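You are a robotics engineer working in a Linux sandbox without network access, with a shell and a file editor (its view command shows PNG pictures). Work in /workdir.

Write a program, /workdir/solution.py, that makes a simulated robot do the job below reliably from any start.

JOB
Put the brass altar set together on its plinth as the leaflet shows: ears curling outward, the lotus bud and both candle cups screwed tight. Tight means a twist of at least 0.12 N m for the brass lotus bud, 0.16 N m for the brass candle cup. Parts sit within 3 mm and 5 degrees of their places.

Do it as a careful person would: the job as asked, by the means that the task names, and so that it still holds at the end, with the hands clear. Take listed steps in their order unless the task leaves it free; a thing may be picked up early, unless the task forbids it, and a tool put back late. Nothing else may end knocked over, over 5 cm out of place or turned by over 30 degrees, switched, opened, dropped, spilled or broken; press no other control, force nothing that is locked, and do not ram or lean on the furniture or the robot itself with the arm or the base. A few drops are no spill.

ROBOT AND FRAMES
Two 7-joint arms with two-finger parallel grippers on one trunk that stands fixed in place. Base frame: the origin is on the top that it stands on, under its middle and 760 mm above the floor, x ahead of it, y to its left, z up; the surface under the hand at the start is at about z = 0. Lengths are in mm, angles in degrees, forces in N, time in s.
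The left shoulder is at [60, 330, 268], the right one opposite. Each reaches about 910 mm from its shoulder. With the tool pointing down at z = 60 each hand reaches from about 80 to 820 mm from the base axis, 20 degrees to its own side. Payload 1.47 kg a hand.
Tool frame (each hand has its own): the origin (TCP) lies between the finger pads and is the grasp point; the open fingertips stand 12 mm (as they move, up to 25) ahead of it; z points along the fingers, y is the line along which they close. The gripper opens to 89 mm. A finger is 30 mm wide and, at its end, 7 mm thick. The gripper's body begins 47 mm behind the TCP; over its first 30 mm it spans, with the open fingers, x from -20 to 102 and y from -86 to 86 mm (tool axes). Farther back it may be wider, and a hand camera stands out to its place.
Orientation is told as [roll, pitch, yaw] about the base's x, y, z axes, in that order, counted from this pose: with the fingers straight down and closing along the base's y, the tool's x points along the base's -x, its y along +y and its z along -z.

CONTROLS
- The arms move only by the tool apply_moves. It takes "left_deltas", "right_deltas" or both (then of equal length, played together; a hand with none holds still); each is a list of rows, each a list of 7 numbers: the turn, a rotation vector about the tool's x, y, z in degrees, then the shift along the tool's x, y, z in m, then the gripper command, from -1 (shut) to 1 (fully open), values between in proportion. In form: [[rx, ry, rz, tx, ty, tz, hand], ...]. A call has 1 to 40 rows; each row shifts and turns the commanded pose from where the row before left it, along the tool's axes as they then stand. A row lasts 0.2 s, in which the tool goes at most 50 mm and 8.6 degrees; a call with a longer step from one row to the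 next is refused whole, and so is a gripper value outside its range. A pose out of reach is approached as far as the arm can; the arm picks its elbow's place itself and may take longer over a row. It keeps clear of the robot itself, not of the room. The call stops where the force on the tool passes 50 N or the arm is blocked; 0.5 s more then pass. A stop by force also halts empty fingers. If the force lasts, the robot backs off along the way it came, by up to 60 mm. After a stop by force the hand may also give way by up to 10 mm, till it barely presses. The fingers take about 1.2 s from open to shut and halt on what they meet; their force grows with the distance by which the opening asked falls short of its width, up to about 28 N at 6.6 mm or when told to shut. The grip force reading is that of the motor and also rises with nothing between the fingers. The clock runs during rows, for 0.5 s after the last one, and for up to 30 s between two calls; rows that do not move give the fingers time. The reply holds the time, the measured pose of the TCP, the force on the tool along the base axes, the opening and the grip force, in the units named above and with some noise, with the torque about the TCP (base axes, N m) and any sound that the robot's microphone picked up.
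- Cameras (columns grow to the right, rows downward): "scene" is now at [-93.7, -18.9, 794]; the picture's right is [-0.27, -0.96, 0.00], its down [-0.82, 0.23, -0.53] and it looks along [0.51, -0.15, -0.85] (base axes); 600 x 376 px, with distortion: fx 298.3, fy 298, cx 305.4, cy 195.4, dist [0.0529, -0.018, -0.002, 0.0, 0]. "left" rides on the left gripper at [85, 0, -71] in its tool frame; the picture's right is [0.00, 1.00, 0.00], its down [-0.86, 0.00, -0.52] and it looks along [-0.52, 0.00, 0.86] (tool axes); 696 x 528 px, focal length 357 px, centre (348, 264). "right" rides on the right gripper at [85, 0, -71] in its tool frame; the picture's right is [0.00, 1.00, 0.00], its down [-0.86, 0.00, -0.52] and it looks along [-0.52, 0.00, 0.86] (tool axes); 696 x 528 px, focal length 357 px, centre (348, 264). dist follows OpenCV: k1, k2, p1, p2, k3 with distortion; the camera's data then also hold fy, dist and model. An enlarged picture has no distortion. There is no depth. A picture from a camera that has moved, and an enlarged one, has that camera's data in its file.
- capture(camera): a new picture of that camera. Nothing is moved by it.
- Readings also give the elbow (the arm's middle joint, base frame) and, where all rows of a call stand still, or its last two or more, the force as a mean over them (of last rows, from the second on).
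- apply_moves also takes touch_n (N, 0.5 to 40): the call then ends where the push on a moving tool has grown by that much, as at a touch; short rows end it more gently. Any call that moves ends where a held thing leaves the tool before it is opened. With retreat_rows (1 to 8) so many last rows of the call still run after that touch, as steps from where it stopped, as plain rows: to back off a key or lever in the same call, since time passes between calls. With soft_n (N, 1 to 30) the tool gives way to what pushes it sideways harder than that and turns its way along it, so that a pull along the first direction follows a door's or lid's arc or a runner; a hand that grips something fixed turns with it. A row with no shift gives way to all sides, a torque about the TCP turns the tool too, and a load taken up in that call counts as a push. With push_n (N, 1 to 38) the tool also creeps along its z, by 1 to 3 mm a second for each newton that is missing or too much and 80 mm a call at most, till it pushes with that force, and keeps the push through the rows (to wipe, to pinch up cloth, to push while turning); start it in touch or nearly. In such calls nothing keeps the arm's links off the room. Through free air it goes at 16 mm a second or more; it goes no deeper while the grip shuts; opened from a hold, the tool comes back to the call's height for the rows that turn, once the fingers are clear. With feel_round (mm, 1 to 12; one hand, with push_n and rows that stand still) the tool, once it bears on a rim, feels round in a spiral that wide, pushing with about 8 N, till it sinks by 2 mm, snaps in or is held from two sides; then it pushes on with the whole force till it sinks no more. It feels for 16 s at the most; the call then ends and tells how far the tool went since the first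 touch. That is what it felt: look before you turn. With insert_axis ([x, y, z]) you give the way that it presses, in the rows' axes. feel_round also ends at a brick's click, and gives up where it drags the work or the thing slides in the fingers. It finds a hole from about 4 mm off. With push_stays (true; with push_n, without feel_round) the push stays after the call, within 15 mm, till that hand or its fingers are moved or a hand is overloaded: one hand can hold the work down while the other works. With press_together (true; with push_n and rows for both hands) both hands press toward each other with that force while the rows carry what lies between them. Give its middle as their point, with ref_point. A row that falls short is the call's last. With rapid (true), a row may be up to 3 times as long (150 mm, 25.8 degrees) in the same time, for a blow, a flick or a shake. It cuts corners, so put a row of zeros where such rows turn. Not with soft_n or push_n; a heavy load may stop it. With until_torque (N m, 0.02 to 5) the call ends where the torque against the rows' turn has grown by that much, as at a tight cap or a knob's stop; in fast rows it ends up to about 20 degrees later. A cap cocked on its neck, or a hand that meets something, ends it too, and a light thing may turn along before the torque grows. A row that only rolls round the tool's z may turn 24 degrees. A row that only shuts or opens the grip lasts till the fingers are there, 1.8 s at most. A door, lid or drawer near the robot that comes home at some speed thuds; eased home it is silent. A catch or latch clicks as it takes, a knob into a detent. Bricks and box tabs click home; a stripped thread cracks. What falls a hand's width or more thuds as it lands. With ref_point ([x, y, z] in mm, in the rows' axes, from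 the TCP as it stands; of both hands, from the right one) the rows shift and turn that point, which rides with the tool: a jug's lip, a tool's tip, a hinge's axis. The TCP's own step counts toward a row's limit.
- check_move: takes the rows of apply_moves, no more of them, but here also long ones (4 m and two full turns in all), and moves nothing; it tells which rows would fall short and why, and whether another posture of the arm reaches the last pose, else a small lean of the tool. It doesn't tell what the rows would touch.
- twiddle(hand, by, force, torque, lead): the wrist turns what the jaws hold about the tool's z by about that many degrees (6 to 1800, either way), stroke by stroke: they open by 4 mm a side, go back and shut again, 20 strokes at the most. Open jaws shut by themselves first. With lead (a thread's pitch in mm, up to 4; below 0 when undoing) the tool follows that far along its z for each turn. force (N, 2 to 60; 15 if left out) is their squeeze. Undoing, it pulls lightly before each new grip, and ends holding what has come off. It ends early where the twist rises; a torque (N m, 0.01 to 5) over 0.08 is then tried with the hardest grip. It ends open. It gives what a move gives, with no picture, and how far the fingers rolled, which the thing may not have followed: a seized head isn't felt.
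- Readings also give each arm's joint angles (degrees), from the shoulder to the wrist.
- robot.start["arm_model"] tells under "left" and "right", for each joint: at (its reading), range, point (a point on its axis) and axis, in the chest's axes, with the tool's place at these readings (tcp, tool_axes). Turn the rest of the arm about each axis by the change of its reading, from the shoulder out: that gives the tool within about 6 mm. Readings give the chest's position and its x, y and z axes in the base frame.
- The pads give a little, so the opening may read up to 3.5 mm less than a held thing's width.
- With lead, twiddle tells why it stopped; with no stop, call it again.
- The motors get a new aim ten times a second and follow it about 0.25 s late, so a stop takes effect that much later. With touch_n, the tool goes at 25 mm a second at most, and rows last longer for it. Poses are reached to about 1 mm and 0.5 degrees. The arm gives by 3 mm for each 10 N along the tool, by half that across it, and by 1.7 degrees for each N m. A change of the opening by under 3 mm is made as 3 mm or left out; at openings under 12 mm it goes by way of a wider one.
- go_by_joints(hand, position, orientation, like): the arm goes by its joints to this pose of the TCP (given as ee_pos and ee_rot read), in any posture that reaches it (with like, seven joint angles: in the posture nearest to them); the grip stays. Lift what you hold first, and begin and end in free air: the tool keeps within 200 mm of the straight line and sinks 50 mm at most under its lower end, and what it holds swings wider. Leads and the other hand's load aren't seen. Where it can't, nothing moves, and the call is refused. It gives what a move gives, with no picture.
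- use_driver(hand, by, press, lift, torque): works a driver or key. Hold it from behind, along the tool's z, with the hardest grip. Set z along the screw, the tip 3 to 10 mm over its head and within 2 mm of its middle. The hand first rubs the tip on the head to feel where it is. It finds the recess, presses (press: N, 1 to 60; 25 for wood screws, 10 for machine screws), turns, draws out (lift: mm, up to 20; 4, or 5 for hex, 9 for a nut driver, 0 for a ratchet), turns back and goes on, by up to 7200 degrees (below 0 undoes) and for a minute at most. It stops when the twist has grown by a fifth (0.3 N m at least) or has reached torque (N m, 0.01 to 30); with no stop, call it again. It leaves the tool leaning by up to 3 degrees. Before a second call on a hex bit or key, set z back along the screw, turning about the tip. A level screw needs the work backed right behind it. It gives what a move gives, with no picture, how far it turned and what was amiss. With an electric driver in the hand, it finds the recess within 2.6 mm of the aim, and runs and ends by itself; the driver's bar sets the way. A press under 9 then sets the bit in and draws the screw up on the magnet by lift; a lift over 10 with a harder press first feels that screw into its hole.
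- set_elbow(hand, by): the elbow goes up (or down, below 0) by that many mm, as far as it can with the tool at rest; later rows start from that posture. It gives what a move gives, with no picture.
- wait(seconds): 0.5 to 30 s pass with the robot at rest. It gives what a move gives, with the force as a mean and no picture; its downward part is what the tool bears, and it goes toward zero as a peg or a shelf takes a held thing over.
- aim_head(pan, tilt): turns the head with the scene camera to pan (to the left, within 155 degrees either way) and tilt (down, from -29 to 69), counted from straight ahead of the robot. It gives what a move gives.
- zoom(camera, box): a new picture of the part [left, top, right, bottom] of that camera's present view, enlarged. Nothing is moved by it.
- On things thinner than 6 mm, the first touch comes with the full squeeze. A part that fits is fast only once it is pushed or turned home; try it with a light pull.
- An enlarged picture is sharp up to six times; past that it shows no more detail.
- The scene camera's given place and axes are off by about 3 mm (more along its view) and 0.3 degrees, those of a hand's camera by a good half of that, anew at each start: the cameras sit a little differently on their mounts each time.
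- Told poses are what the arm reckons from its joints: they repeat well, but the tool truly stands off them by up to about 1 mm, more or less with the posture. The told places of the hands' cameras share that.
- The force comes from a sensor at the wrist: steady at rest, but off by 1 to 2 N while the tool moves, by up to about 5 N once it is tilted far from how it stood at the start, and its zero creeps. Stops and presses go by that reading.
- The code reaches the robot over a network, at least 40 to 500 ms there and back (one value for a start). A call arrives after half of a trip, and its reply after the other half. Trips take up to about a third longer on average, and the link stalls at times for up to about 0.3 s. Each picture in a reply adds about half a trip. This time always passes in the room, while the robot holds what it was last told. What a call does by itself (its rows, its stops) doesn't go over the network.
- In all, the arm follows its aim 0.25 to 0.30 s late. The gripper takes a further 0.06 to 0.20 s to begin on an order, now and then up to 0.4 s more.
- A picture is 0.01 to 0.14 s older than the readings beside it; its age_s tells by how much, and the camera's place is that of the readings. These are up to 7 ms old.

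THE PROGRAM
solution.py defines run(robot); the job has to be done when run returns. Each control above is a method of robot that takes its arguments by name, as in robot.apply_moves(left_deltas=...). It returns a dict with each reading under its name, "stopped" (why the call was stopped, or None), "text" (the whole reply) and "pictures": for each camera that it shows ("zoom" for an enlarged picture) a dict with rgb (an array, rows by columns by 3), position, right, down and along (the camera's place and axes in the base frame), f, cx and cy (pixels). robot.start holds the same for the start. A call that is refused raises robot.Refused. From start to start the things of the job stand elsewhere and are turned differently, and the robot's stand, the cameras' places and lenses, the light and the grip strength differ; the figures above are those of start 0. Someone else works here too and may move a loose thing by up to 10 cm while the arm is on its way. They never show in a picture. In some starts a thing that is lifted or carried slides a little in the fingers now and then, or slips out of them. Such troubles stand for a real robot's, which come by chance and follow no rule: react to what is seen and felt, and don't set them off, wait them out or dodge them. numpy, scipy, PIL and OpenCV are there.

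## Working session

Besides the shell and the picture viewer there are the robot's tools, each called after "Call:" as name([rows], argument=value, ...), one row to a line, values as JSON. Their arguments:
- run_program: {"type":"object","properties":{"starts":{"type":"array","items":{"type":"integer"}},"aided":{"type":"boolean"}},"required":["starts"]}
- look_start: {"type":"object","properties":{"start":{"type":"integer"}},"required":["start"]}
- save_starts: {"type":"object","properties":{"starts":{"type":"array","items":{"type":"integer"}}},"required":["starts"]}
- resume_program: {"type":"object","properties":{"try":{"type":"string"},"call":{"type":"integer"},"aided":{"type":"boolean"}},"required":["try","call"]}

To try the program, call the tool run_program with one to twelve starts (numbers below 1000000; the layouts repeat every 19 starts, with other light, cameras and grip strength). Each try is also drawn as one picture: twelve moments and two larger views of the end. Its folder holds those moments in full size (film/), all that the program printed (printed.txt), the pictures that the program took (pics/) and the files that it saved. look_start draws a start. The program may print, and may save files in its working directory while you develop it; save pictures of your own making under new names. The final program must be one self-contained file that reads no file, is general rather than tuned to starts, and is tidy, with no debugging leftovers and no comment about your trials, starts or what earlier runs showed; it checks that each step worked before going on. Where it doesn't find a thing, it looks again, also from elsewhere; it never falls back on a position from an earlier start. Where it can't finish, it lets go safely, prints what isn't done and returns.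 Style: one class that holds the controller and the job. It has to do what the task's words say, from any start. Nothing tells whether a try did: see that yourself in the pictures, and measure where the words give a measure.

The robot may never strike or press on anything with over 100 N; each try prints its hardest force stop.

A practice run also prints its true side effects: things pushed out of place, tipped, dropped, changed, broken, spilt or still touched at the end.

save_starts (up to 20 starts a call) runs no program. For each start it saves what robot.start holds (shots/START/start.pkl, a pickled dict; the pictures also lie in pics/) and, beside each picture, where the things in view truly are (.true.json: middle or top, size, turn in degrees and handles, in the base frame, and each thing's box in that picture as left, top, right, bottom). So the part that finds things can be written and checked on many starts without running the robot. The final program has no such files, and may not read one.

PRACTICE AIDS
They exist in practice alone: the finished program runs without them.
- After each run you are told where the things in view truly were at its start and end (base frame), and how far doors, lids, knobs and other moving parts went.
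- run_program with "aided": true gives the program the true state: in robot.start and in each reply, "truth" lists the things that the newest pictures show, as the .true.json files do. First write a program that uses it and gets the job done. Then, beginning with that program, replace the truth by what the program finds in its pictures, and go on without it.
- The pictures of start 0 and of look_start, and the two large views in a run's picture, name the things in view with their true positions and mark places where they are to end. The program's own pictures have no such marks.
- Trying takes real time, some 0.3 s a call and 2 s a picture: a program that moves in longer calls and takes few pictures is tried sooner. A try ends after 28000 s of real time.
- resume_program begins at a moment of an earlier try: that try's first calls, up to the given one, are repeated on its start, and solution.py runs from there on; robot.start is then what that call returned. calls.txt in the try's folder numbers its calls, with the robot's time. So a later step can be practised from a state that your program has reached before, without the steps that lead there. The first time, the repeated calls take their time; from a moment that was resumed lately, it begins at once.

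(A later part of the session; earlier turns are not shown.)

```bash
cd /workdir && cat src/p3_motion.py && sed -n 1,380p src/p4_job.py
```

```text
# ---------------------------------------------------------------- reach and clearance

MARGINS = (2, 7, 14, 26)


def arm_of(model, chest):
    home = shift(*np.add(model['tcp'], chest))
    home[:3, :3] = Rotation.from_matrix(np.transpose(model['tool_axes'])).as_matrix()
    low, high = np.transpose(model['range'])
    low[3] = 28  # the elbow is straight about here
    low[6], high[6] = -185, 185  # the arm makes up the last degrees of roll with its elbow
    return Record(at=np.array(model['at']), low=low, high=high, home=home,
                  points=np.add(model['point'], chest), axes=unit(np.array(model['axis'])))


def forward(arm, joints):
    """For rows of joint angles: the tool's poses, and the place and axis of each joint."""
    poses, points, axes = np.tile(np.eye(4), (len(joints), 1, 1)), [], []
    for point, axis, angles in zip(arm.points, arm.axes, (joints - arm.at).T):
        points.append(poses[:, :3, :3] @ point + poses[:, :3, 3])
        axes.append(poses[:, :3, :3] @ axis)
        step = np.tile(np.eye(4), (len(joints), 1, 1))
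        step[:, :3, :3] = Rotation.from_rotvec(angles[:, None] * axis, degrees=True).as_matrix()
        step[:, :3, 3] = point - step[:, :3, :3] @ point
        poses = poses @ step
    return poses @ arm.home, np.stack(points, 1), np.stack(axes, 1)


def arm_chain(arm, joints):
    """The arm from the table to its wrist, as a chain of balls."""
    points = forward(arm, np.array([joints]))[1][0]
    return np.c_[[points[0] * (1, 1, 0.2), *points[1:6]], (50, 92, 65, 65, 50, 50)]


def solve(arm, poses):
    """Joint angles with the elbow up for tool poses, and whether each pose is met."""
    poses = np.asarray(poses)
    joints = np.tile([0.0, 0, 0, 100, 0, 80, 0], (len(poses), 1))
    joints[:, 0] = heading(poses[:, :3, 3] - arm.points[0]) * arm.axes[0, 2]
    roll = inv(forward(arm, joints)[0]) @ poses
    joints[:, 6] = heading(roll[:, :2, 0] + roll[:, 1::-1, 1] * (1, -1)) * (arm.axes[6] @ arm.home[:3, 2])
    for _ in range(16):
        reached, points, axes = forward(arm, joints)
        miss = np.c_[(poses - reached)[:, :3, 3] / 300, np.radians(turn_of(poses @ inv(reached)))]
        slopes = np.dstack([np.cross(axes, reached[:, None, :3, 3] - points) / 300, axes])
        damped = slopes.transpose(0, 2, 1) @ slopes + 1e-4 * np.eye(6)
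        step = np.degrees(slopes @ np.linalg.solve(damped, miss[..., None]))[..., 0]
        joints += step / np.maximum(1, abs(step).max(1, keepdims=True) / 20)
    joints[:, 6] = (joints[:, 6] + 180) % 360 - 180
    return joints, norm(miss, axis=1) < 0.002


def strain(arm, poses):
    """A cost that grows toward the joints' limits and a straight wrist; infinite out of reach."""
    joints, met = solve(arm, poses)
    room = np.minimum(joints - arm.low, arm.high - joints)
    straight_wrist = np.clip(30 - joints[:, 5], 0, 30) * norm(np.asarray(poses)[:, :2, 2], axis=1) / 2
    cost = (np.maximum(30 - room, 0) ** 2).sum(1) / 60 + np.maximum(50 - room[:, 6], 0) / 10 + straight_wrist
    return np.where(met & (room.min(1) > 4) & (abs(joints[:, 4] + joints[:, 6]) < 185), cost, np.inf)


def relief(heights, things):
    """Maps of how high things stand, widened by each of the margins."""
    known = np.zeros(CELLS, np.float32)
    pieces = [moved(thing.pose, piece) for thing in things for piece in thing.shape.pieces]
    for piece in sorted(pieces, key=lambda p: p[:, 2].max()):
        fill(known, cell_of(piece), piece[:, 2].max())
    known = np.maximum(known, heights)
    return [cv2.dilate(known + np.float32(margin / 2) * (known > 0), disc(int(margin / CELL) - 1)) for margin in MARGINS]


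def swept(poses, points):
    """Points that ride with the tool, at each of its poses."""
    poses = np.asarray(poses, np.float32)
    return points.astype(np.float32) @ poses[:, :3, :3].transpose(0, 2, 1) + poses[:, None, :3, 3]


def intrusion(maps, points):
    """For each map and each row of points, how deep the deepest lies under the map."""
    column, row = np.moveaxis(np.clip(cell_of(points) + 0.5, 0, np.array(CELLS[::-1]) - 1).astype(int), -1, 0)
    return np.array([(heights[row, column] - points[..., 2]).max(-1) for heights in maps])


def crowding(maps, posts, points):
    """A cost that grows as rows of points come near things or the robot's own posts."""
    depths = intrusion(maps, points)
    cost = (30, 10, 4, 1.5) @ (depths > 0) + 5 * np.maximum(depths[0], 0)
    for at, radius, height in posts:
        gap = np.where(points[..., 2] < height, norm(points[..., :2] - at, axis=-1), np.inf).min(-1) - radius
        cost += np.where(gap < 8, np.inf, np.maximum(50 - gap, 0) / 3)
    return np.where(points[..., 2].min(-1) < 0.5, np.inf, cost)


def swing(arm, joints, start, goal):
    """Poses on an arc round the shoulder from start to goal, along which the wrist never rolls past its ends."""
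    roll, ends = 180 - (joints[4] + joints[6]) * arm.axes[0, 2], []
    for pose, slack in (start, 180), (goal, 15):
        out = pose[:3, 3] - arm.points[0]
        lean = unit(np.cross((0, 0, -1), pose[:3, 2])) * (180 - tilt_of(pose))
        rolls = (heading((turn(*-lean) @ pose)[:3, 1]) - 90 - heading(out)) % 360 + np.array([-360, 0, 360])
        roll = min(rolls[abs(rolls - 180) < 180 + slack], key=lambda other: abs(other - roll))
        ends.append([heading(out), norm(out[:2]), out[2], roll, *lean @ turn(0, 0, heading(out))[:3, :3]])
    count = int(max(abs(np.subtract(*ends)) / (3, 25, 25, 7, 7, 7, 7))) + 2
    return np.array([shift(*arm.points[0]) @ turn(0, 0, azimuth) @ shift(radius, 0, z) @ turn(*lean) @ tool_pose((0, 0, 0), yaw)
                     for azimuth, radius, z, yaw, *lean in np.linspace(*ends, count)])


# ---------------------------------------------------------------- the leaflet

# The band by which a part is held: its height and width, and the height of the fingertips.
HOLDS = {kind: Record(band=band, width=width, tips=tips) for kind, band, width, tips in (
    ('candlestick', 103.5, 24, 79), ('censer', 85, 58, 78.5), ('ear', 36, 6, 30), ('lid', 11, 58, 8.5),
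    ('bud', 18, 25, 10), ('pan', 10, 58, 3.5), ('cup', 30, 26, 21), ('lying ear', 38, 14, 30))}

# The steps in their order: what each part sits on, its pose there, and how deep the two overlap.
SEATS = {name: Record(kind=name.split()[-1], host=host, pose=pose, depth=depth) for name, host, pose, depth in (
    ('first candlestick', 'plinth', shift(-120, 0, 25), 7),
    ('second candlestick', 'plinth', shift(120, 0, 25), 7),
    ('censer', 'plinth', shift(0, 0, 25), 7),
    ('first ear', 'censer', shift(56.6, 0, 49), 15),
    ('second ear', 'censer', turn(0, 0, 180) @ shift(56.6, 0, 49), 15),
    ('lid', 'censer', shift(0, 0, 86), 7),
    ('bud', 'lid', shift(0, 0, 34), 10.5),
    ('first pan', 'first candlestick', shift(0, 0, 105.8), 17),
    ('second pan', 'second candlestick', shift(0, 0, 105.8), 17),
    ('first cup', 'first candlestick', shift(0, 0, 110), 13),
    ('second cup', 'second candlestick', shift(0, 0, 110), 13))}

# The twist that counts as tight, and the length of thread that has to be screwed down.
THREADS = {'bud': Record(twist=0.12, length=6), 'cup': Record(twist=0.16, length=4.5)}

EAR_SLOTS = shift(25.7, 0, 6), shift(-39.3, 0, 6)
FINGER_ROOM = 12
CRUISE = 330
ATTEMPTS = 14


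def symmetries(kind):
    """The turns that leave a thing looking the same."""
    count = 24 if kind in ROUND else 1 if kind == 'ear' else 2
    return [turn(0, 0, 360 * i / count) for i in range(count)]


def nearest_symmetric(thing, pose):
    """Of the poses in which a thing looks as it does, the one that is turned least from a pose."""
    return max((thing.pose @ spin for spin in symmetries(thing.kind)), key=lambda same: same[:3, 0] @ pose[:3, 0])


def top_grips(kind):
    """The tool's poses in a standing part's frame that hold it from straight above."""
    hold = HOLDS[kind]
    yaws = range(0, 360, 15 if kind in ROUND else 180)
    return [tool_pose((3 * (kind == 'ear'), 0, hold.tips + fingertip(hold.width)), yaw) for yaw in yaws]


def turning_grips(thing, level):
    """Leaning grips with which a loose part can be set down upright, nearer to upright, or as it lies.

    Each comes with the part's pose once it is turned, and with a cost. A lying bud or cup can
    also be shifted by its ends.
    """
    hold, tilt = HOLDS.get(f'lying {thing.kind}', HOLDS[thing.kind]), tilt_of(thing.pose)
    band, skin = moved(thing.pose, (0, 0, hold.band)), hand_shape(hold.width).skin
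    headings = [heading(thing.pose[:3, 2])] if 10 < tilt < 170 else range(0, 360 if tilt > 90 else 180, 20)
    tilts = [0] + [left for left in (25, 45, 60, 85) if left < tilt - 70] + [tilt] if tilt > 10 else [tilt]
    for toward, left in product(headings, tilts):
        righting = turn(0, 0, toward) @ turn(0, left - tilt, 0) @ turn(0, 0, -toward) @ shift(*-band)
        righting = raised(righting, -moved(righting @ thing.pose, thing.shape.points)[:, 2].min())
        for yaw, lean in product((toward, toward + 180), range(-66, 67, 6)):
            tool = tool_pose(band, yaw, lean)
            ends = [raised(tool, -level), righting @ tool]
            if ends[1][2, 2] > -0.38:
                continue
            cost = left / 2 + sum(3 * (1 - end[2, 2] ** 2) for end in ends)
            if hold.width < np.ptp(thing.shape.points[:, 1]) - 2:  # the tips must also clear a wider belly
                ends.append(raised(inv(thing.pose) @ tool, 1.5 - hold.tips))
            offsets = np.arange(-8, 9)
            depths = [(end[2, 3] + offsets * end[2, 0] - 16 * abs(end[2, 0]) - 1.5) / max(-end[2, 2], 0.1) for end in ends]
            depths = np.minimum(np.min(depths, 0), 14 - abs(offsets) / 10)
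            grip = shift(offsets[depths.argmax()], 0, depths.max() - fingertip(hold.width))
            if depths.max() > 2 and swept([end @ grip for end in ends[:2]], skin)[..., 2].min() > 1:
                yield Record(grip=inv(thing.pose) @ tool @ grip, width=hold.width, turned=righting @ thing.pose,
                             cost=cost + 40 / depths.max(), shifts=left == tilt > 10)
    if thing.kind in THREADS and 10 < tilt < 170:
        length = round(thing.shape.points[:, 2].max())
        for across in (90, -90):
            tool = tool_pose((*middle_of(thing)[:2], level + 4 + fingertip(length)), headings[0] + across)
            yield Record(grip=inv(thing.pose) @ tool, width=length, cost=55, shifts=True,
                         turned=shift(*-middle_of(thing)[:2], -level) @ thing.pose)


# ---------------------------------------------------------------- the controller

class AltarBuilder:
    """Controls both arms and does the job. A step that fails raises RuntimeError and is tried anew."""

    def __init__(self, robot):
        self.robot, self.state = robot, dict(robot.start)
        self.hands = [Record(name=name, arm=arm_of(robot.start['arm_model'][name], robot.start['chest position']),
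                             lens=view_of(robot.start['pictures'][name], np.eye(4)), side=side, opening=88,
                             mounts=[], tone=None, correction=np.eye(4), calibrated=False)
                      for name, side in (('left', 1), ('right', -1))]
        self.hand = self.builder = self.hands[1]
        for hand, other in zip(self.hands, self.hands[::-1]):
            hand.posts = [(other.arm.points[0, :2], 112, 700), (hand.arm.points[0, :2], 60, 330),
                          ((0, 0), 42, 95), ((0, 0), 16, 900)]
        self.heights = np.zeros(CELLS, np.float32)
        self.things, self.built, self.begun, self.tight = [], {}, set(), set()
        self.held, self.trying, self.failures = None, None, []

    # ------------------------------------------------------------ moving

    def call(self, control, **arguments):
        reply = getattr(self.robot, control)(**arguments)
        self.state.update(reply)
        return reply

    def reading(self, name):
        return np.array(self.state[f'{self.hand.name}_{name}'])

    def tool(self):
        pose = shift(*self.reading('ee_pos'))
        pose[:3, :3] = Rotation.from_euler('xyz', self.reading('ee_rot'), degrees=True).as_matrix()
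        return pose @ turn(0, 180, 0)

    def rows(self, poses, pace, sweep):
        """The rows that lead through poses, at most pace mm and sweep degrees each."""
        rows = []
        for last, pose in zip([self.tool(), *poses], poses):
            change = inv(last) @ pose
            count = int(max(norm(change[:3, 3]) / pace, norm(turn_of(change)) / sweep)) + 1
            spin, step = turn_of(change) / count, change[:3, 3] / count / 1000
            rows += [[*spin, *step @ turn(*i * spin)[:3, :3]] for i in range(count)]
        return rows

    def deltas(self, rows):
        grip = self.hand.opening / 44.5 - 1
        return {f'{self.hand.name}_deltas': [[*map(float, row), grip] for row in rows]}

    def follow(self, poses, pace=45, sweep=8, **guard):
        """Moves the working hand through poses; tells whether a guard stopped it."""
        rows = self.rows(poses, pace, sweep) + [[0] * 6]
        for first in range(0, len(rows), 40):
            stopped = self.call('apply_moves', **self.deltas(rows[first:first + 40]), **guard)['stopped']
            if self.held and ('left the tool' in str(stopped) or self.reading('opening') < self.held.width - 3.5):
                kind, self.held, self.trying = self.held.thing.kind, None, None
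                raise RuntimeError(f'the {kind} slipped out of the fingers')
            if stopped and not guard:
                raise RuntimeError(stopped)
            if stopped:
                return True
        return False

    def creep(self, goal, force=4):
        """Moves slowly to a pose; tells whether the hand touched something on the way."""
        return self.follow([goal], pace=5, sweep=3, touch_n=force)

    def settle(self, goal):
        """Creeps to a pose and corrects the place of the held part or the fingertips; tells whether it touched."""
        point = self.held.local[:3, 3] if self.held else (0, 0, 20)
        touched = self.creep(goal)
        for _ in range(4):
            miss = moved(goal, point) - moved(self.tool(), point)
            if touched or norm(miss * (1, 1, 0.3 if self.held else 1.5)) < (0.35 if self.held else 0.9):
                break
            touched = self.creep(shift(*miss * 0.55) @ self.tool())
        return touched

    def open_to(self, opening):
        self.hand.opening = min(opening, 88)
        self.follow([])

    def jump(self, goal):
        """Goes to a high pose by the joints, which also brings the elbow up."""
        orientation = Rotation.from_matrix((goal @ turn(0, 180, 0))[:3, :3]).as_euler('xyz', degrees=True)
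        stopped = self.call('go_by_joints', hand=self.hand.name, position=goal[:3, 3].tolist(),
                            orientation=orientation.tolist(), like=solve(self.hand.arm, [goal])[0][0].tolist())['stopped']
        if stopped:
            raise RuntimeError(stopped)

    def around_shoulder(self, azimuth, radius, z):
        return moved(shift(*self.hand.arm.points[0, :2], z) @ turn(0, 0, azimuth), (radius, 0, 0))

    def hub(self, pose):
        """A high pose in easy reach, near a pose and facing as it does."""
        out = (pose[:3, 3] - self.hand.arm.points[0])[:2]
        roll = np.clip((heading(pose[:3, 1]) - 90 - heading(out)) % 360, 25, 335)
        return tool_pose(self.around_shoulder(heading(out), np.clip(norm(out), 280, 520), CRUISE), heading(out) + roll)

    def outer_points(self):
        """The skin of the working hand and of what it holds, in the tool frame, with room for that to slide."""
        skin = hand_shape(round(float(self.reading('opening')))).skin
        if not self.held:
            return skin
        load = moved(self.held.local, self.held.thing.shape.points[::3])
        return np.vstack([skin, load, load - 12 * self.tool()[2, :3]])

    def standing(self):
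        return [thing for thing in self.things if not (self.held and thing is self.held.thing)]

    def beside(self, thing):
        return [other for other in self.standing() if other is not thing]

    def loose(self):
        return [thing for thing in self.standing() if not any(thing is other for other in self.built.values())]

    def maps(self, without=None):
        return relief(self.heights, self.beside(without))

    def headroom(self, poses):
        """How far each pose has to rise to clear everything, and any loose thing that was moved under it.

        A tall thing is passed closely rather than overflown, as a part should not fall from high up.
        """
        points = swept(poses, self.outer_points())
        tallest = max([30] + [moved(thing.pose, thing.shape.points)[:, 2].max() for thing in self.loose()])
        _, close, _, wide = np.maximum(intrusion(self.maps(), points), tallest - points[..., 2].min(1))
        return np.where(wide > close + (170 if self.held else np.inf), close, wide) + 10

    def cruise(self, goal):
        """Rises, swings over everything as the joints would, and comes down to a pose as far as is clear."""
        goal = raised(goal, max(self.headroom([goal])[0], 0))
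        pace = 25 if self.held else 45
        for _ in range(3):
            path = swing(self.hand.arm, self.reading('joint angles'), self.tool(), goal)
            needed = path[:, 2, 3] + self.headroom(path)
            path[:, 2, 3] = np.maximum(path[:, 2, 3], min(needed.max(), CRUISE + 90))
            if path[0, 2, 3] > self.tool()[2, 3] + 3:
                self.follow(path[:1], pace)
            if path[0, 2, 3] < self.tool()[2, 3] + 12:
                self.follow([*path[1:], goal], pace)
            if norm((self.tool() - goal)[:3, 3]) < 12 and norm(turn_of(inv(goal) @ self.tool())) < 5:
                return
            open_space = self.around_shoulder(0, 420, self.tool()[2, 3] + 60)
            self.creep(shift(*50 * unit(open_space - self.tool()[:3, 3])) @ self.tool())
        raise RuntimeError('the arm fell short of a pose')

    def travel(self, goal):
        """Goes over a pose; on a long way an empty hand also takes up a good posture."""
        if not self.held and norm((goal - self.tool())[:2, 3]) > 130:
            self.cruise(self.hub(self.tool()))
            self.jump(self.hub(goal))
        self.cruise(goal)

    def approach(self, goal):
        """Goes over a pose and creeps straight down to it; tells whether the hand touched something."""
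        self.cruise(goal)
        over = raised(goal, (self.tool() - goal)[2, 3])
        if norm((over - self.tool())[:3, 3]) > 2:
            self.follow([over])
        return self.creep(goal, 4 if self.held else 5)

    def park(self):
        """Swings the working arm aside and stretches it, feeling its way, so that its elbow is out of the way too."""
        if self.tool()[2, 3] < CRUISE - 10:
            self.cruise(self.hub(self.tool()))
        azimuth = 60 * self.hand.side
        near, far = (tool_pose(self.around_shoulder(azimuth, radius, 420), azimuth + 180) for radius in (430, 560))
        self.jump(near)
        if self.creep(far, 6):
            self.follow([near])

    def by_rank(self):
        """The hand that builds, then the one that only fetches."""
        return sorted(self.hands, key=lambda hand: hand is not self.builder)

    def use(self, hand):
        """Makes a hand the working one, with the other out of its way."""
        if hand is not self.hand:
            self.park()
            self.hand = hand
        if not hand.calibrated:
            self.calibrate([])

    # ------------------------------------------------------------ seeing

    def look(self, at=None, half=0):
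        """A view of the working hand's camera; enlarged to half mm round a point, if one is given."""
        hand, tool = self.hand, self.tool()
        if at is None:
            picture = self.robot.capture(camera=hand.name)['pictures'][hand.name]
        else:
            hand.lens.pose = tool @ twist(np.mean(hand.mounts, 0))
            size = np.array(hand.lens.rgb.shape[1::-1])
            reach = size * np.clip(half * hand.lens.f / norm(at - hand.lens.pose[:3, 3]) / size[1], 1 / 12, 0.499)
            middle = np.clip(project(hand.lens, at), reach, size - reach)
            box = np.clip(np.r_[middle - reach, middle + reach], 0, np.r_[size, size])
            picture = self.robot.zoom(camera=hand.name, box=box.tolist())['pictures']['zoom']
        view = view_of(picture, hand.correction)
        mount = inv(tool) @ view.told
        hand.mounts.append(np.r_[mount[:3, 3], turn_of(mount)])
        view.hand, view.tone, view.tool = hand, hand.tone, view.told @ inv(twist(np.mean(hand.mounts, 0)))
        view.blinds = [Record(shape=hand_shape(round(float(self.reading('opening')))).fingers, pose=view.tool)]
        view.held = [thing_of(self.held.thing.kind, view.tool @ self.held.local)] if self.held else []
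        view.blind = silhouette(view, view.blinds + view.held, 8)
        view.blind[-30:] = True
        return view

    def sweep(self, hand, stations):
        """Views from high poses round a hand's shoulder, each given by azimuth, radius and lean."""
        self.hand, views = hand, []
        for azimuth, radius, lean in stations:
            azimuth *= hand.side
            with suppress(self.robot.Refused):
                self.jump(tool_pose(self.around_shoulder(azimuth, radius, 420), azimuth + 180, lean))
                views.append(self.look())
                views[-1].blind |= chain_mask(views[-1], [
                    arm_chain(other.arm, self.state[f'{other.name}_joint angles']) for other in self.hands])
        for view in views:
            view.tone = hand.tone = hand.tone or table_tone(views[:6])
            view.materials = materials(view, hand.tone)
        return views

    def calibrate(self, views):
        """Finds the true place of the working hand's camera by turning the hand over the plinth."""
        hand, at = self.hand, middle_of(self.built['plinth'])
        views = [view for view in views if view.hand is hand]
        facing = heading(at - hand.arm.points[0]) + 180
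        self.jump(self.hub(tool_pose(at, facing)))
        for z, roll in (270, -110), (270, 0), (270, 110), (160, 110), (160, 0), (160, -110):
            self.cruise(tool_pose((*at[:2], z), facing + roll))
            views.append(self.look(at + (0, 0, 16), 75))
        plinth = thing_of('plinth', self.built['plinth'].pose)
        for view in views:
            view.blinds = view.blinds + [thing for thing in self.things if thing.kind != 'plinth']
        hand.correction, hand.calibrated = fit_camera(views, [plinth]), True
        self.move_thing(self.built['plinth'], plinth.pose)

    def level_at(self, at):
        """The height of what a loose thing at a place rests on."""
        for thing in self.things:
            if thing.shape.material != 'brass':
                x, y, z = thing.shape.points.max(0)
                if (abs(moved(inv(thing.pose), (*at[:2], 0))[:2]) < (x, y)).all():
                    return z
        return 0

    def add(self, kind, pose, host=None):
        thing = thing_of(kind, pose)
        thing.host, thing.sure = host, host is not None or len(look_alikes(kind)) == 1
        self.things.append(thing)
        return thing

    def move_thing(self, thing, pose):
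        """Notes a thing's new pose; what sits on it goes along."""
        for other in self.things:
            if other.host is thing:
                self.move_thing(other, pose @ inv(thing.pose) @ other.pose)
        thing.pose = pose

    def survey(self, attempt):
        """Looks the table over from above, from other places at each attempt, and finds all things anew."""
        builder, helper = self.by_rank()
        for self.hand in helper, builder:
            self.hand.opening = 88
            self.follow([raised(self.tool(), max(CRUISE + 70 - self.tool()[2, 3], 0))])
        self.park()
        first, last, radius = ((75, -30, 430), (60, -30, 400), (100, 75, 480))[attempt % 3]
        views = self.sweep(helper, [(azimuth, 430, -25) for azimuth in range(-70, last, 35)])
        self.park()
        views += self.sweep(builder, [(azimuth, radius, -25) for azimuth in range(first, -81, -30)]
                            + [(azimuth, radius - 70, 0) for azimuth in range(first - 135, first, 60)])
        self.find_things(views)
        self.heights = carve(views, self.things)
        for at, radius, _ in builder.posts[1:] + helper.posts[1:]:
            cv2.circle(self.heights, cell_of(at).astype(int).tolist(), int((radius + 45) / CELL), 0, -1)
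        if not builder.calibrated:
            self.calibrate(views)
        self.builder = min(self.hands, key=lambda hand: max(norm(middle_of(thing) - hand.arm.points[0]) for thing in self.things))

    def find_things(self, views):
        found = detect(views, [], ['plinth'], lambda at: 0)
        if not found:
            raise RuntimeError('the plinth is not in sight')
        for hand in self.by_rank():
            own, plinth = [view for view in views if view.hand is hand], thing_of('plinth', found[0].pose)
            if own:
                fit_camera(own, [plinth])
            if hand is self.builder:
                found[0].pose = plinth.pose
            for view in own:
                view.pose = found[0].pose @ inv(plinth.pose) @ view.pose
        before, self.things = self.built, []
        pose = nearest_symmetric(found[0], before.get('plinth', found[0]).pose)
        self.built = {'plinth': self.add('plinth', pose)}
```

```bash
cd /workdir && sed -n 381,824p src/p4_job.py
```

```text
        for name, seat in SEATS.items():
            if name in before and seat.host in self.built:
                thing = thing_of(seat.kind, pose @ inv(before['plinth'].pose) @ before[name].pose)
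                share = support(views, thing, self.things)
                if share is None or share > 0.3:
                    self.built[name] = self.add(seat.kind, thing.pose, self.built[seat.host])
        self.tight &= set(self.built)
        wanted = [seat.kind for name, seat in SEATS.items() if name not in self.built]
        for block in detect(views, self.things, ['block'], lambda at: 0):
            block = self.add('block', block.pose)
            ears = [thing_of('ear', block.pose @ flip @ slot) for flip in symmetries('block') for slot in EAR_SLOTS]
            shares = np.array([support(views, ear, []) or 0 for ear in ears])
            for i in shares.argmax(), shares.argmax() ^ 1:
                if shares[i] > 0.3 and 'ear' in wanted:
                    wanted.remove('ear')
                    self.add('ear', ears[i].pose, block)
        for thing in detect(views, self.things, wanted, self.level_at):
            self.add(thing.kind, thing.pose)

    def measure(self, thing, views, enough=0.55, keep=True):
        """Fits a standing thing to close views; tells whether it was where it should be."""
        if thing.host or thing.kind not in HOLDS:
            yaw = 0.01 if thing.kind in ROUND else 3
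            result = Record(kind=thing.kind, **vars(fit(thing, views, self.beside(thing), (4, 4, 0.5, 0.1, 0.1, yaw))))
        else:
            result = identify(views, thing, self.beside(thing), self.level_at(middle_of(thing)))
        if result.match >= enough and keep:
            thing.kind, thing.shape, thing.sure = result.kind, SHAPES[result.kind], True
            self.move_thing(thing, result.pose)
        return result.match >= enough

    def fit_held(self, trust=0.25):
        """Looks how the held part lies in the fingers; a part that slides also swings toward its heavy side."""
        thing = thing_of(self.held.thing.kind, self.tool() @ self.held.local)
        view = self.look(middle_of(thing), thing.shape.radius + 16)
        (thing,), view.held, pads = view.held, [], view.tool @ shift(0, 0, 15)
        lever = (middle_of(thing) - pads[:3, 3]) @ np.cross(pads[:3, 1], (0, 0, 1))
        spread = 0.15 if thing.kind == 'ear' else 1, 0.5, 0.1, 0.05, 1.5 if thing.kind == 'candlestick' else 0.1, 0.2
        results = [fit(thing, [view], self.standing(), spread, pads, (3, 2, 1, 1))]
        for drop in range(-3, 33, 5):
            slid = thing_of(thing.kind, raised(pads @ turn(0, 0.03 * drop * lever, 0) @ inv(pads) @ thing.pose, -drop))
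            spread = 0.05 + abs(pads[2, 0]), 0.5, 2, 0.1, 0.3, 0.2
            results.append(fit(slid, [view], self.standing(), spread, pads, (5, 3, 2, 1, 1)))
        best = max(results, key=lambda result: result.match + result.ends + trust * (result is results[0]))
        if best.match > 0.55 and best.count >= 25:
            self.held.local = inv(view.tool) @ best.pose

    def lookout(self, at, facing, ahead=0, gap=55, lean=0):
        """The best pose from which the working hand looks down on a point, about toward one of the headings."""
        choices = list(product(range(0, 360, 15), (0, 30), (-60, -30, 0, 30, 60), (0, 110)))
        yaws, leans, offsets, rise = np.transpose(choices)
        points = self.outer_points()
        poses = np.array([tool_pose(at, *choice[:2]) @ shift(-choice[2], 0, -gap - points[:, 2].max())
                          for choice in choices])
        rise = np.maximum(self.headroom(poses), rise)
        poses[:, 2, 3] += rise
        costs = (self.effort(self.hand, poses, points, self.maps())
                 + rise / 20 + abs(offsets - ahead) / 10 + abs(leans - lean) / 4
                 + np.min([abs((yaws - yaw + 180) % 360 - 180) for yaw in facing], 0) / 12)
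        if np.isinf(costs.min()):
            raise RuntimeError('a place cannot be looked at from close by')
        return poses[costs.argmin()]

    def search(self, thing):
        """Looks from high up for a thing that was moved."""
        across = heading(thing.pose[:3, 1] * np.sign(thing.pose[:3, 1] @ (self.hand.arm.points[0] - middle_of(thing))))
        self.cruise(self.hub(tool_pose(middle_of(thing), across)))
        view = self.look()
        view.materials = materials(view, self.hand.tone)
        around = np.zeros(view.blind.shape, np.uint8)
        fill(around, project(view, middle_of(thing) + ring(thing.shape.radius + 130, 0)))
        view.blind |= around == 0
        found = detect([view], self.beside(thing), [thing.kind], lambda at: 0)
        if not found:
            raise RuntimeError(f'the {thing.kind} is not where it was')
        thing.kind, thing.shape, thing.sure = found[0].kind, found[0].shape, len(look_alikes(thing.kind)) == 1
        self.move_thing(thing, found[0].pose if thing.kind in HOLDS else nearest_symmetric(found[0], thing.pose))

    def examine(self, thing, at=None, facing=None):
        """Measures a thing from close above a point of it, following it if it was moved; gives the view."""
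        at = np.r_[thing.shape.middle[:2], thing.shape.points[:, 2].max()] if at is None else at
        for _ in range(3):
            point = moved(thing.pose, at) if tilt_of(thing.pose) < 10 else middle_of(thing)
            if thing.kind == 'ear' and thing.host:
                facing = heading(thing.pose[:3, 1]), heading(-thing.pose[:3, 1])
            flat = thing.kind == 'plinth'
            self.trying = self.lookout(point, facing or [heading(self.hand.arm.points[0] - point)], 60 * flat)
            self.travel(self.trying)
            view = self.look(point, 85) if flat else self.look(middle_of(thing), thing.shape.radius * 0.8 + 14)
            if self.measure(thing, [view]):
                return view
            self.failures.append(self.trying)
            base = thing
            while base.host:
                base = base.host
            self.search(base)
        raise RuntimeError(f'the {thing.kind} cannot be made out')

    # ------------------------------------------------------------ planning

    def effort(self, hand, poses, points, maps):
        """The cost of tool poses: strain, crowding, and nearness to poses that failed before."""
        poses = np.asarray(poses)
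        costs = strain(hand.arm, poses)
        fine = np.isfinite(costs)
        if fine.any():
            costs[fine] += crowding(maps, hand.posts, swept(poses[fine], points))
        for failed in self.failures:
            costs += 8 * (norm((poses - failed)[:, :3] * (1, 1, 1, 0.015), axis=(1, 2)) < 0.7)
        return costs

    def plan(self, thing, options, goals):
        """The cheapest hand, grip and goal for a thing; goals gives an option's poses for it and their costs."""
        maps = self.maps(thing)
        best = Record(cost=150)
        for hand, width in product(self.by_rank(), sorted({option.width for option in options})):
            skin = np.vstack([hand_shape(width + room).skin for room in (0, FINGER_ROOM)])
            alike = [option for option in options if option.width == width]
            costs = self.effort(hand, [thing.pose @ option.grip for option in alike], skin, maps)
            costs += [option.cost + 40 * (hand is not self.builder) for option in alike]
            for i in np.argsort(costs)[:16]:
                if costs[i] < best.cost:
                    poses, extra = goals(alike[i])
                    totals = costs[i] + extra + self.effort(hand, poses @ alike[i].grip, skin, maps)
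                    if totals.min() < best.cost:
                        best = Record(cost=totals.min(), hand=hand, grip=alike[i].grip, width=width,
                                      goal=poses[totals.argmin()])
        return best if best.cost < 150 else None

    def plan_seating(self, thing, seat):
        """Plans to take a part straight to its seat; of lying parts, only an ear can go that way."""
        if tilt_of(thing.pose) < 10:
            options = [Record(grip=grip, width=HOLDS[thing.kind].width, cost=0) for grip in top_grips(thing.kind)]
        elif thing.kind == 'ear':
            options = [option for option in turning_grips(thing, self.level_at(middle_of(thing))) if not option.shifts]
        else:
            return None
        places = np.array([self.built[seat.host].pose @ seat.pose @ spin for spin in symmetries(thing.kind)])
        return self.plan(thing, options, lambda _: (places, norm(turn_of(inv(thing.pose) @ places), axis=1) / 200))

    def free_places(self, thing, maps):
        """Frames on free spots of the table in easy reach, and their costs for a thing."""
        shoulder = shift(*self.builder.arm.points[0, :2], 0)
        spots = np.array([moved(shoulder @ turn(0, 0, azimuth), (radius, 0, 0))
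                          for azimuth in range(-70, 71, 5) for radius in range(290, 561, 30)])
        room = ndimage.distance_transform_edt(maps[0] == 0)[tuple(cell_of(spots).astype(int).T[::-1])] * CELL
        costs = norm(spots - middle_of(thing), axis=1) / 80 + np.maximum(thing.shape.radius + 50 - room, 0) / 3
        chosen = []
        for i in np.argsort(costs):
            if len(chosen) < 10 and all(norm(spots[i] - spots[j]) > 65 for j in chosen):
                chosen.append(i)
        costs[room < thing.shape.radius + 10] = np.inf
        places = np.array([shift(*spots[i]) @ turn(0, 0, yaw) for i in chosen for yaw in range(0, 360, 20)])
        return places, np.repeat(costs[chosen], 18) + norm(turn_of(places), axis=1) / 100

    def plan_standing(self, thing):
        """Plans to stand a part on a free spot, or to lay it there so that it can be stood up next."""
        maps = self.maps(thing)
        places, extra = self.free_places(thing, maps)
        options = sorted(turning_grips(thing, self.level_at(middle_of(thing))), key=lambda option: option.cost)

        def goals(option):
            poses, skin = places @ option.turned, hand_shape(option.width + FINGER_ROOM).skin
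            return poses, extra + (self.effort(self.builder, poses @ options[0].grip, skin, maps) if option.shifts else 0)

        return self.plan(thing, [option for option in options if option.shifts or thing.kind != 'ear'], goals)

    # ------------------------------------------------------------ handling

    def reach_for(self, thing, plan, view):
        """Brings the open fingers round a thing, and looks once more that it is between them."""
        self.open_to(plan.width + FINGER_ROOM)
        if self.approach(raised(thing.pose @ plan.grip, 6)):
            return False
        near = self.look(middle_of(thing), thing.shape.radius * 0.8 + 10)
        spread = (2, 2, 0.3, 0.1, 0.1, 0.01 if thing.kind in ROUND and tilt_of(thing.pose) < 10 else 2)
        if fit(thing, [near], self.beside(thing), spread, reaches=(3, 2, 1)).match < 0.45:
            return False
        thing.pose = fit(thing, [view, near], self.beside(thing), spread, reaches=(2, 1, 1)).pose
        return not self.settle(thing.pose @ plan.grip)

    def grip(self, thing, width):
        self.open_to(0)
        if abs(self.reading('opening') - width) > 3:
            raise RuntimeError(f'the fingers missed the {thing.kind}')

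    def pick(self, thing, plan):
        self.grip(thing, plan.width)
        local = inv(self.tool()) @ thing.pose
        local[1, 3] -= moved(local, plan.grip[:3, 3])[1]
        self.held = Record(thing=thing, local=local, width=plan.width, slot=thing.host and thing.pose)
        thing.host = None
        self.follow([raised(self.tool(), 22)], pace=4)

    def set_down(self, goal):
        """Lowers the held part to a pose in which it rests, and lets go of it."""
        thing, width = self.held.thing, self.held.width
        self.cruise(goal @ inv(self.held.local))
        self.fit_held()
        pose = goal @ inv(self.held.local)
        if not (self.approach(raised(pose, 20)) or self.creep(raised(pose, -8), 3)):
            raise RuntimeError(f'the {thing.kind} did not meet the table')
        thing.pose, self.held = goal, None
        self.open_to(width + FINGER_ROOM)

    def hover(self, seat, plan, doubtful):
        """Brings the held part just over its seat, measuring both; gives the part's place on its host."""
        thing, host = self.held.thing, self.built[seat.host]
        entry = seat.pose[:3, 3] + (0, 0, seat.depth)
        across = heading(self.built['plinth'].pose[:3, 1])
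        facing = [heading((plan.goal @ plan.grip)[:3, 1]) - 90] if seat.host == 'plinth' else [across, across + 180]
        places = np.array([seat.pose @ spin for spin in symmetries(thing.kind)])
        for attempt in range(4):
            view = self.examine(host, entry, facing)
            self.fit_held(0.03 if doubtful or attempt else 0.25)
            poses = host.pose @ places @ inv(self.held.local)
            costs = self.effort(self.hand, poses, hand_shape(plan.width + FINGER_ROOM).skin, self.maps())
            best = np.argmin(costs + norm(turn_of(inv(self.tool()) @ poses), axis=1) / 60)
            self.trying, self.held.weight = poses[best], -self.reading('wrist_force')[2]
            if costs[best] > 120:
                raise RuntimeError(f'the seat of the {thing.kind} is out of reach')
            touched = self.approach(raised(poses[best], seat.depth + 12))
            near = self.look(moved(host.pose, entry if seat.host == 'plinth' else (entry + host.shape.middle) / 2), 75)
            if not touched and self.measure(host, [near], 0.4, False) and self.measure(host, [view, near]):
                return places[best]
            self.withdraw(15)
        raise RuntimeError(f'the {thing.kind} cannot be brought over its seat')

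    def withdraw(self, by):
        """Lifts the held part slowly; a part that is wedged is let straighten itself first."""
        self.follow([raised(self.tool(), 3)], pace=1.5)
        if -self.reading('wrist_force')[2] > self.held.weight + 1.3:
            self.follow([raised(self.tool(), -3)], pace=1.5)
            kind, width, self.held = self.held.thing.kind, self.held.width, None
            self.open_to(width + FINGER_ROOM)
            raise RuntimeError(f'the {kind} was wedged in its seat')
        self.follow([raised(self.tool(), by)], pace=3)

    def insert(self, name, plan):
        """Puts the held part into its seat, feeling for it if need be, and checks by touch that it is down."""
        seat, thing = SEATS[name], self.held.thing
        host, rest = self.built[seat.host], THREADS[thing.kind].length if thing.kind in THREADS else 0
        entered, down = rest + 0.6 * (seat.depth - rest), rest + max(2, (seat.depth - rest) / 3)

        def height():
            return (self.tool() @ self.held.local - host.pose @ seat.pose)[2, 3]

        for attempt in range(5):
            place = self.hover(seat, plan, attempt > 0)
            if not self.settle(raised(host.pose @ place @ inv(self.held.local), seat.depth + 3)):
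                self.creep(raised(self.tool(), rest - 4 - height()), 3.5)
            if attempt and entered < height() < seat.depth + 3:
                self.call('apply_moves', **self.deltas([[0] * 6] * 3), push_n=5, feel_round=1 + attempt,
                          insert_axis=(-self.tool()[2, :3]).tolist())
            if height() < entered and self.creep(raised(self.tool(), rest - 6 - height()), 6) and height() < down:
                self.built[name], thing.host, thing.pose, self.held = thing, host, host.pose @ place, None
                return
            self.withdraw(max(seat.depth + 2 - height(), 2))
        raise RuntimeError(f'the {thing.kind} does not go into its seat')

    def stroke(self, thing, final):
        """Turns a part on its stud, pressing it down so that its base cannot spin; gives the twist it took."""
        width = HOLDS[thing.kind].width
        back = -140 - self.reading('joint angles')[6]
        self.follow([self.tool() @ turn(0, 0, back * share) for share in (1 / 3, 2 / 3, 1)], sweep=23)
        grips = [thing.pose @ grip for grip in top_grips(thing.kind)]
        if self.settle(max(grips, key=lambda grip: grip[:3, 0] @ self.tool()[:3, 0])):
            raise RuntimeError(f'the {thing.kind} is not where it was')
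        self.grip(thing, width)
        height, zero, twists = self.tool()[2, 3], self.reading('wrist_torque')[2], []
        for push in range(9, 20) if final else [7]:
            rows = [[0, 0, 2, 0, 0, 0]] * 5 if final else [[0] * 6] + [[0, 0, 23, 0, 0, 0]] * 12
            self.call('apply_moves', **self.deltas(rows), push_n=push)
            twists.append(self.reading('wrist_torque')[2] - zero)
            if self.tool()[2, 3] < height - 4:  # the fingers slide down the part
                break
        self.call('apply_moves', **self.deltas([[0] * 6] * 4), push_n=1)
        self.open_to(width + FINGER_ROOM)
        return np.mean(sorted(twists)[-3:])

    def screw(self, name):
        """Runs a part down its thread till it resists, then tightens it with a growing push."""
        thing, twist_felt = self.built[name], 0
        for _ in range(18):
            final = twist_felt > 0.045
            twist_felt = self.stroke(thing, final)
            if final and twist_felt >= THREADS[thing.kind].twist + 0.04:
                self.tight.add(name)
                return
        raise RuntimeError(f'the {name} does not get tight')

    # ------------------------------------------------------------ the job

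    def choose(self, kind):
        """The loose thing that most likely is a part of this kind."""
        found = [thing for thing in self.loose() if thing.kind == kind or thing.kind in look_alikes(kind) and not thing.sure]
        if not found:
            raise RuntimeError(f'no {kind} is in sight')
        return min(found, key=lambda thing: (
            thing.kind != kind, sum(norm(pose[:2, 3] - middle_of(thing)[:2]) < 40 for pose in self.failures),
            not thing.sure))

    def mount(self, name):
        """Brings a part to its seat, first standing it up within reach if need be."""
        seat, stood = SEATS[name], None
        for _ in range(8):
            thing = self.choose(seat.kind)
            self.use(self.builder)
            view = self.examine(thing)
            if thing.kind != seat.kind:
                continue
            plan = seating = self.plan_seating(thing, seat)
            if not seating or seating.cost > 38 and thing is not stood:
                plan, stood = self.plan_standing(thing) or seating, thing
            if not plan:
                self.failures.append(shift(*middle_of(thing)))
                raise RuntimeError(f'the {thing.kind} cannot be gripped where it lies')
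            self.trying = thing.pose @ plan.grip
            if plan.hand is not self.hand:
                self.use(plan.hand)
                self.travel(self.trying)
            if not self.reach_for(thing, plan, view):
                self.failures.append(self.trying)
                continue
            self.pick(thing, plan)
            self.trying = plan.goal @ plan.grip
            if plan is seating:
                self.begun.add(name)
                self.insert(name, plan)
                self.open_to(plan.width + FINGER_ROOM)
                return
            self.set_down(plan.goal)
        raise RuntimeError(f'the {seat.kind} does not stay where it can be taken')

    def look_at_seat(self, name):
        """Looks whether a part that was lost on its way has fallen into its seat."""
        seat = SEATS[name]
        host = self.built[seat.host]
        self.use(self.builder)
        thing = self.add(seat.kind, host.pose @ seat.pose, host)
        across = heading(self.built['plinth'].pose[:3, 1])
        self.travel(self.lookout(middle_of(thing), [across, across + 180], gap=90, lean=30))
        view = self.look(middle_of(thing), thing.shape.radius + 15)
        if fit(thing, [view], self.beside(thing), (1, 1, 4 if seat.kind in THREADS else 1, 0.5, 0.5, 0.5)).match > 0.6:
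            self.built[name] = thing
        else:
            self.things = self.beside(thing)

    def return_to(self, name):
        """Brings the fingers round a part that is in its seat."""
        thing, seat = self.built[name], SEATS[name]
        self.use(self.builder)
        self.examine(self.built['plinth'], moved(inv(self.built['plinth'].pose), middle_of(thing)) * (1, 1, 0.3))
        plan = self.plan_seating(thing, seat)
        if not plan or plan.hand is not self.hand:
            raise RuntimeError(f'the {name} is out of reach')
        self.open_to(plan.width + FINGER_ROOM)
        if self.approach(raised(thing.pose @ plan.grip, 4)):
            raise RuntimeError(f'the {name} is not where it was')

    def step(self, name):
        """Does one step of the leaflet, or what is left of it."""
        screwed = SEATS[name].kind in THREADS
        if name in self.begun and name not in self.built:
            self.begun.remove(name)
            self.look_at_seat(name)
        if name not in self.built:
            self.mount(name)
        elif screwed:
            self.return_to(name)
        if screwed:
            self.screw(name)
        self.trying = None

    def inspect(self):
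        """Looks at the finished set from both sides; gives the parts that are not in their places."""
        plinth, views, faults = self.built['plinth'], [], []
        self.open_to(88)
        for side in (1, -1):
            at = moved(plinth.pose, (0, 0, 110))
            self.travel(self.lookout(at, [heading(side * plinth.pose[:3, 1])], 30, 190, 30))
            views.append(self.look(at, 145))
        offsets = {'plinth': 0}
        for name, seat in SEATS.items():
            thing = self.built[name]
            result = fit(thing, views, self.beside(thing), (3, 3, 3, 0.3, 0.3, 0.01 if thing.kind in ROUND else 1))
            offsets[name] = moved(result.pose, thing.shape.middle) - middle_of(thing)
            if result.match < 0.35 or abs(offsets[name] - offsets[seat.host]).max() > 3:
                faults.append(name)
        return faults

    def put_aside(self):
        """Puts an ear back into its slot, or sets a part down on a free spot, the way up that it is held."""
        if self.held.slot is not None:
            self.set_down(self.held.slot)
            return
        thing, maps = self.held.thing, self.maps()
        thing.pose = self.tool() @ self.held.local
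        places, costs = self.free_places(thing, maps)
        goals = places @ resting(thing.kind, turn_of(thing.pose), 0, (0, 0, 0))
        self.set_down(goals[np.argmin(costs + self.effort(self.hand, goals @ inv(self.held.local),
                                                          hand_shape(self.held.width + FINGER_ROOM).skin, maps))])

    def let_go(self):
        """Sets down what the working hand still holds, opens it and lifts it clear."""
        with suppress(RuntimeError, self.robot.Refused):
            if self.held:
                self.put_aside()
        with suppress(RuntimeError, self.robot.Refused):
            if self.held:
                self.creep(raised(self.tool(), -self.tool()[2, 3]))
        self.held = None
        with suppress(RuntimeError, self.robot.Refused):
            if self.hand.opening == 0:
                self.open_to(float(self.reading('opening')) + FINGER_ROOM)
            self.cruise(self.hub(self.tool()))

    def unfinished(self):
        return [name for name, seat in SEATS.items()
                if name not in self.built or seat.kind in THREADS and name not in self.tight]

    def run(self):
        faults = []
        for attempt in range(ATTEMPTS):
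            try:
                self.survey(attempt)
                for name in self.unfinished():
                    self.step(name)
                earlier, faults = faults, self.inspect()
                if faults in ([], earlier):
                    break
            except (RuntimeError, self.robot.Refused) as trouble:
                print(f'Trouble: {trouble}.')
                if self.trying is not None:
                    self.failures.append(self.trying)
                self.let_go()
        with suppress(RuntimeError, self.robot.Refused):
            self.park()
        left = self.unfinished() or faults
        print(f'Not done: {", ".join(left)}.' if left else 'The altar set is put together.')


def run(robot):
    AltarBuilder(robot).run()
```

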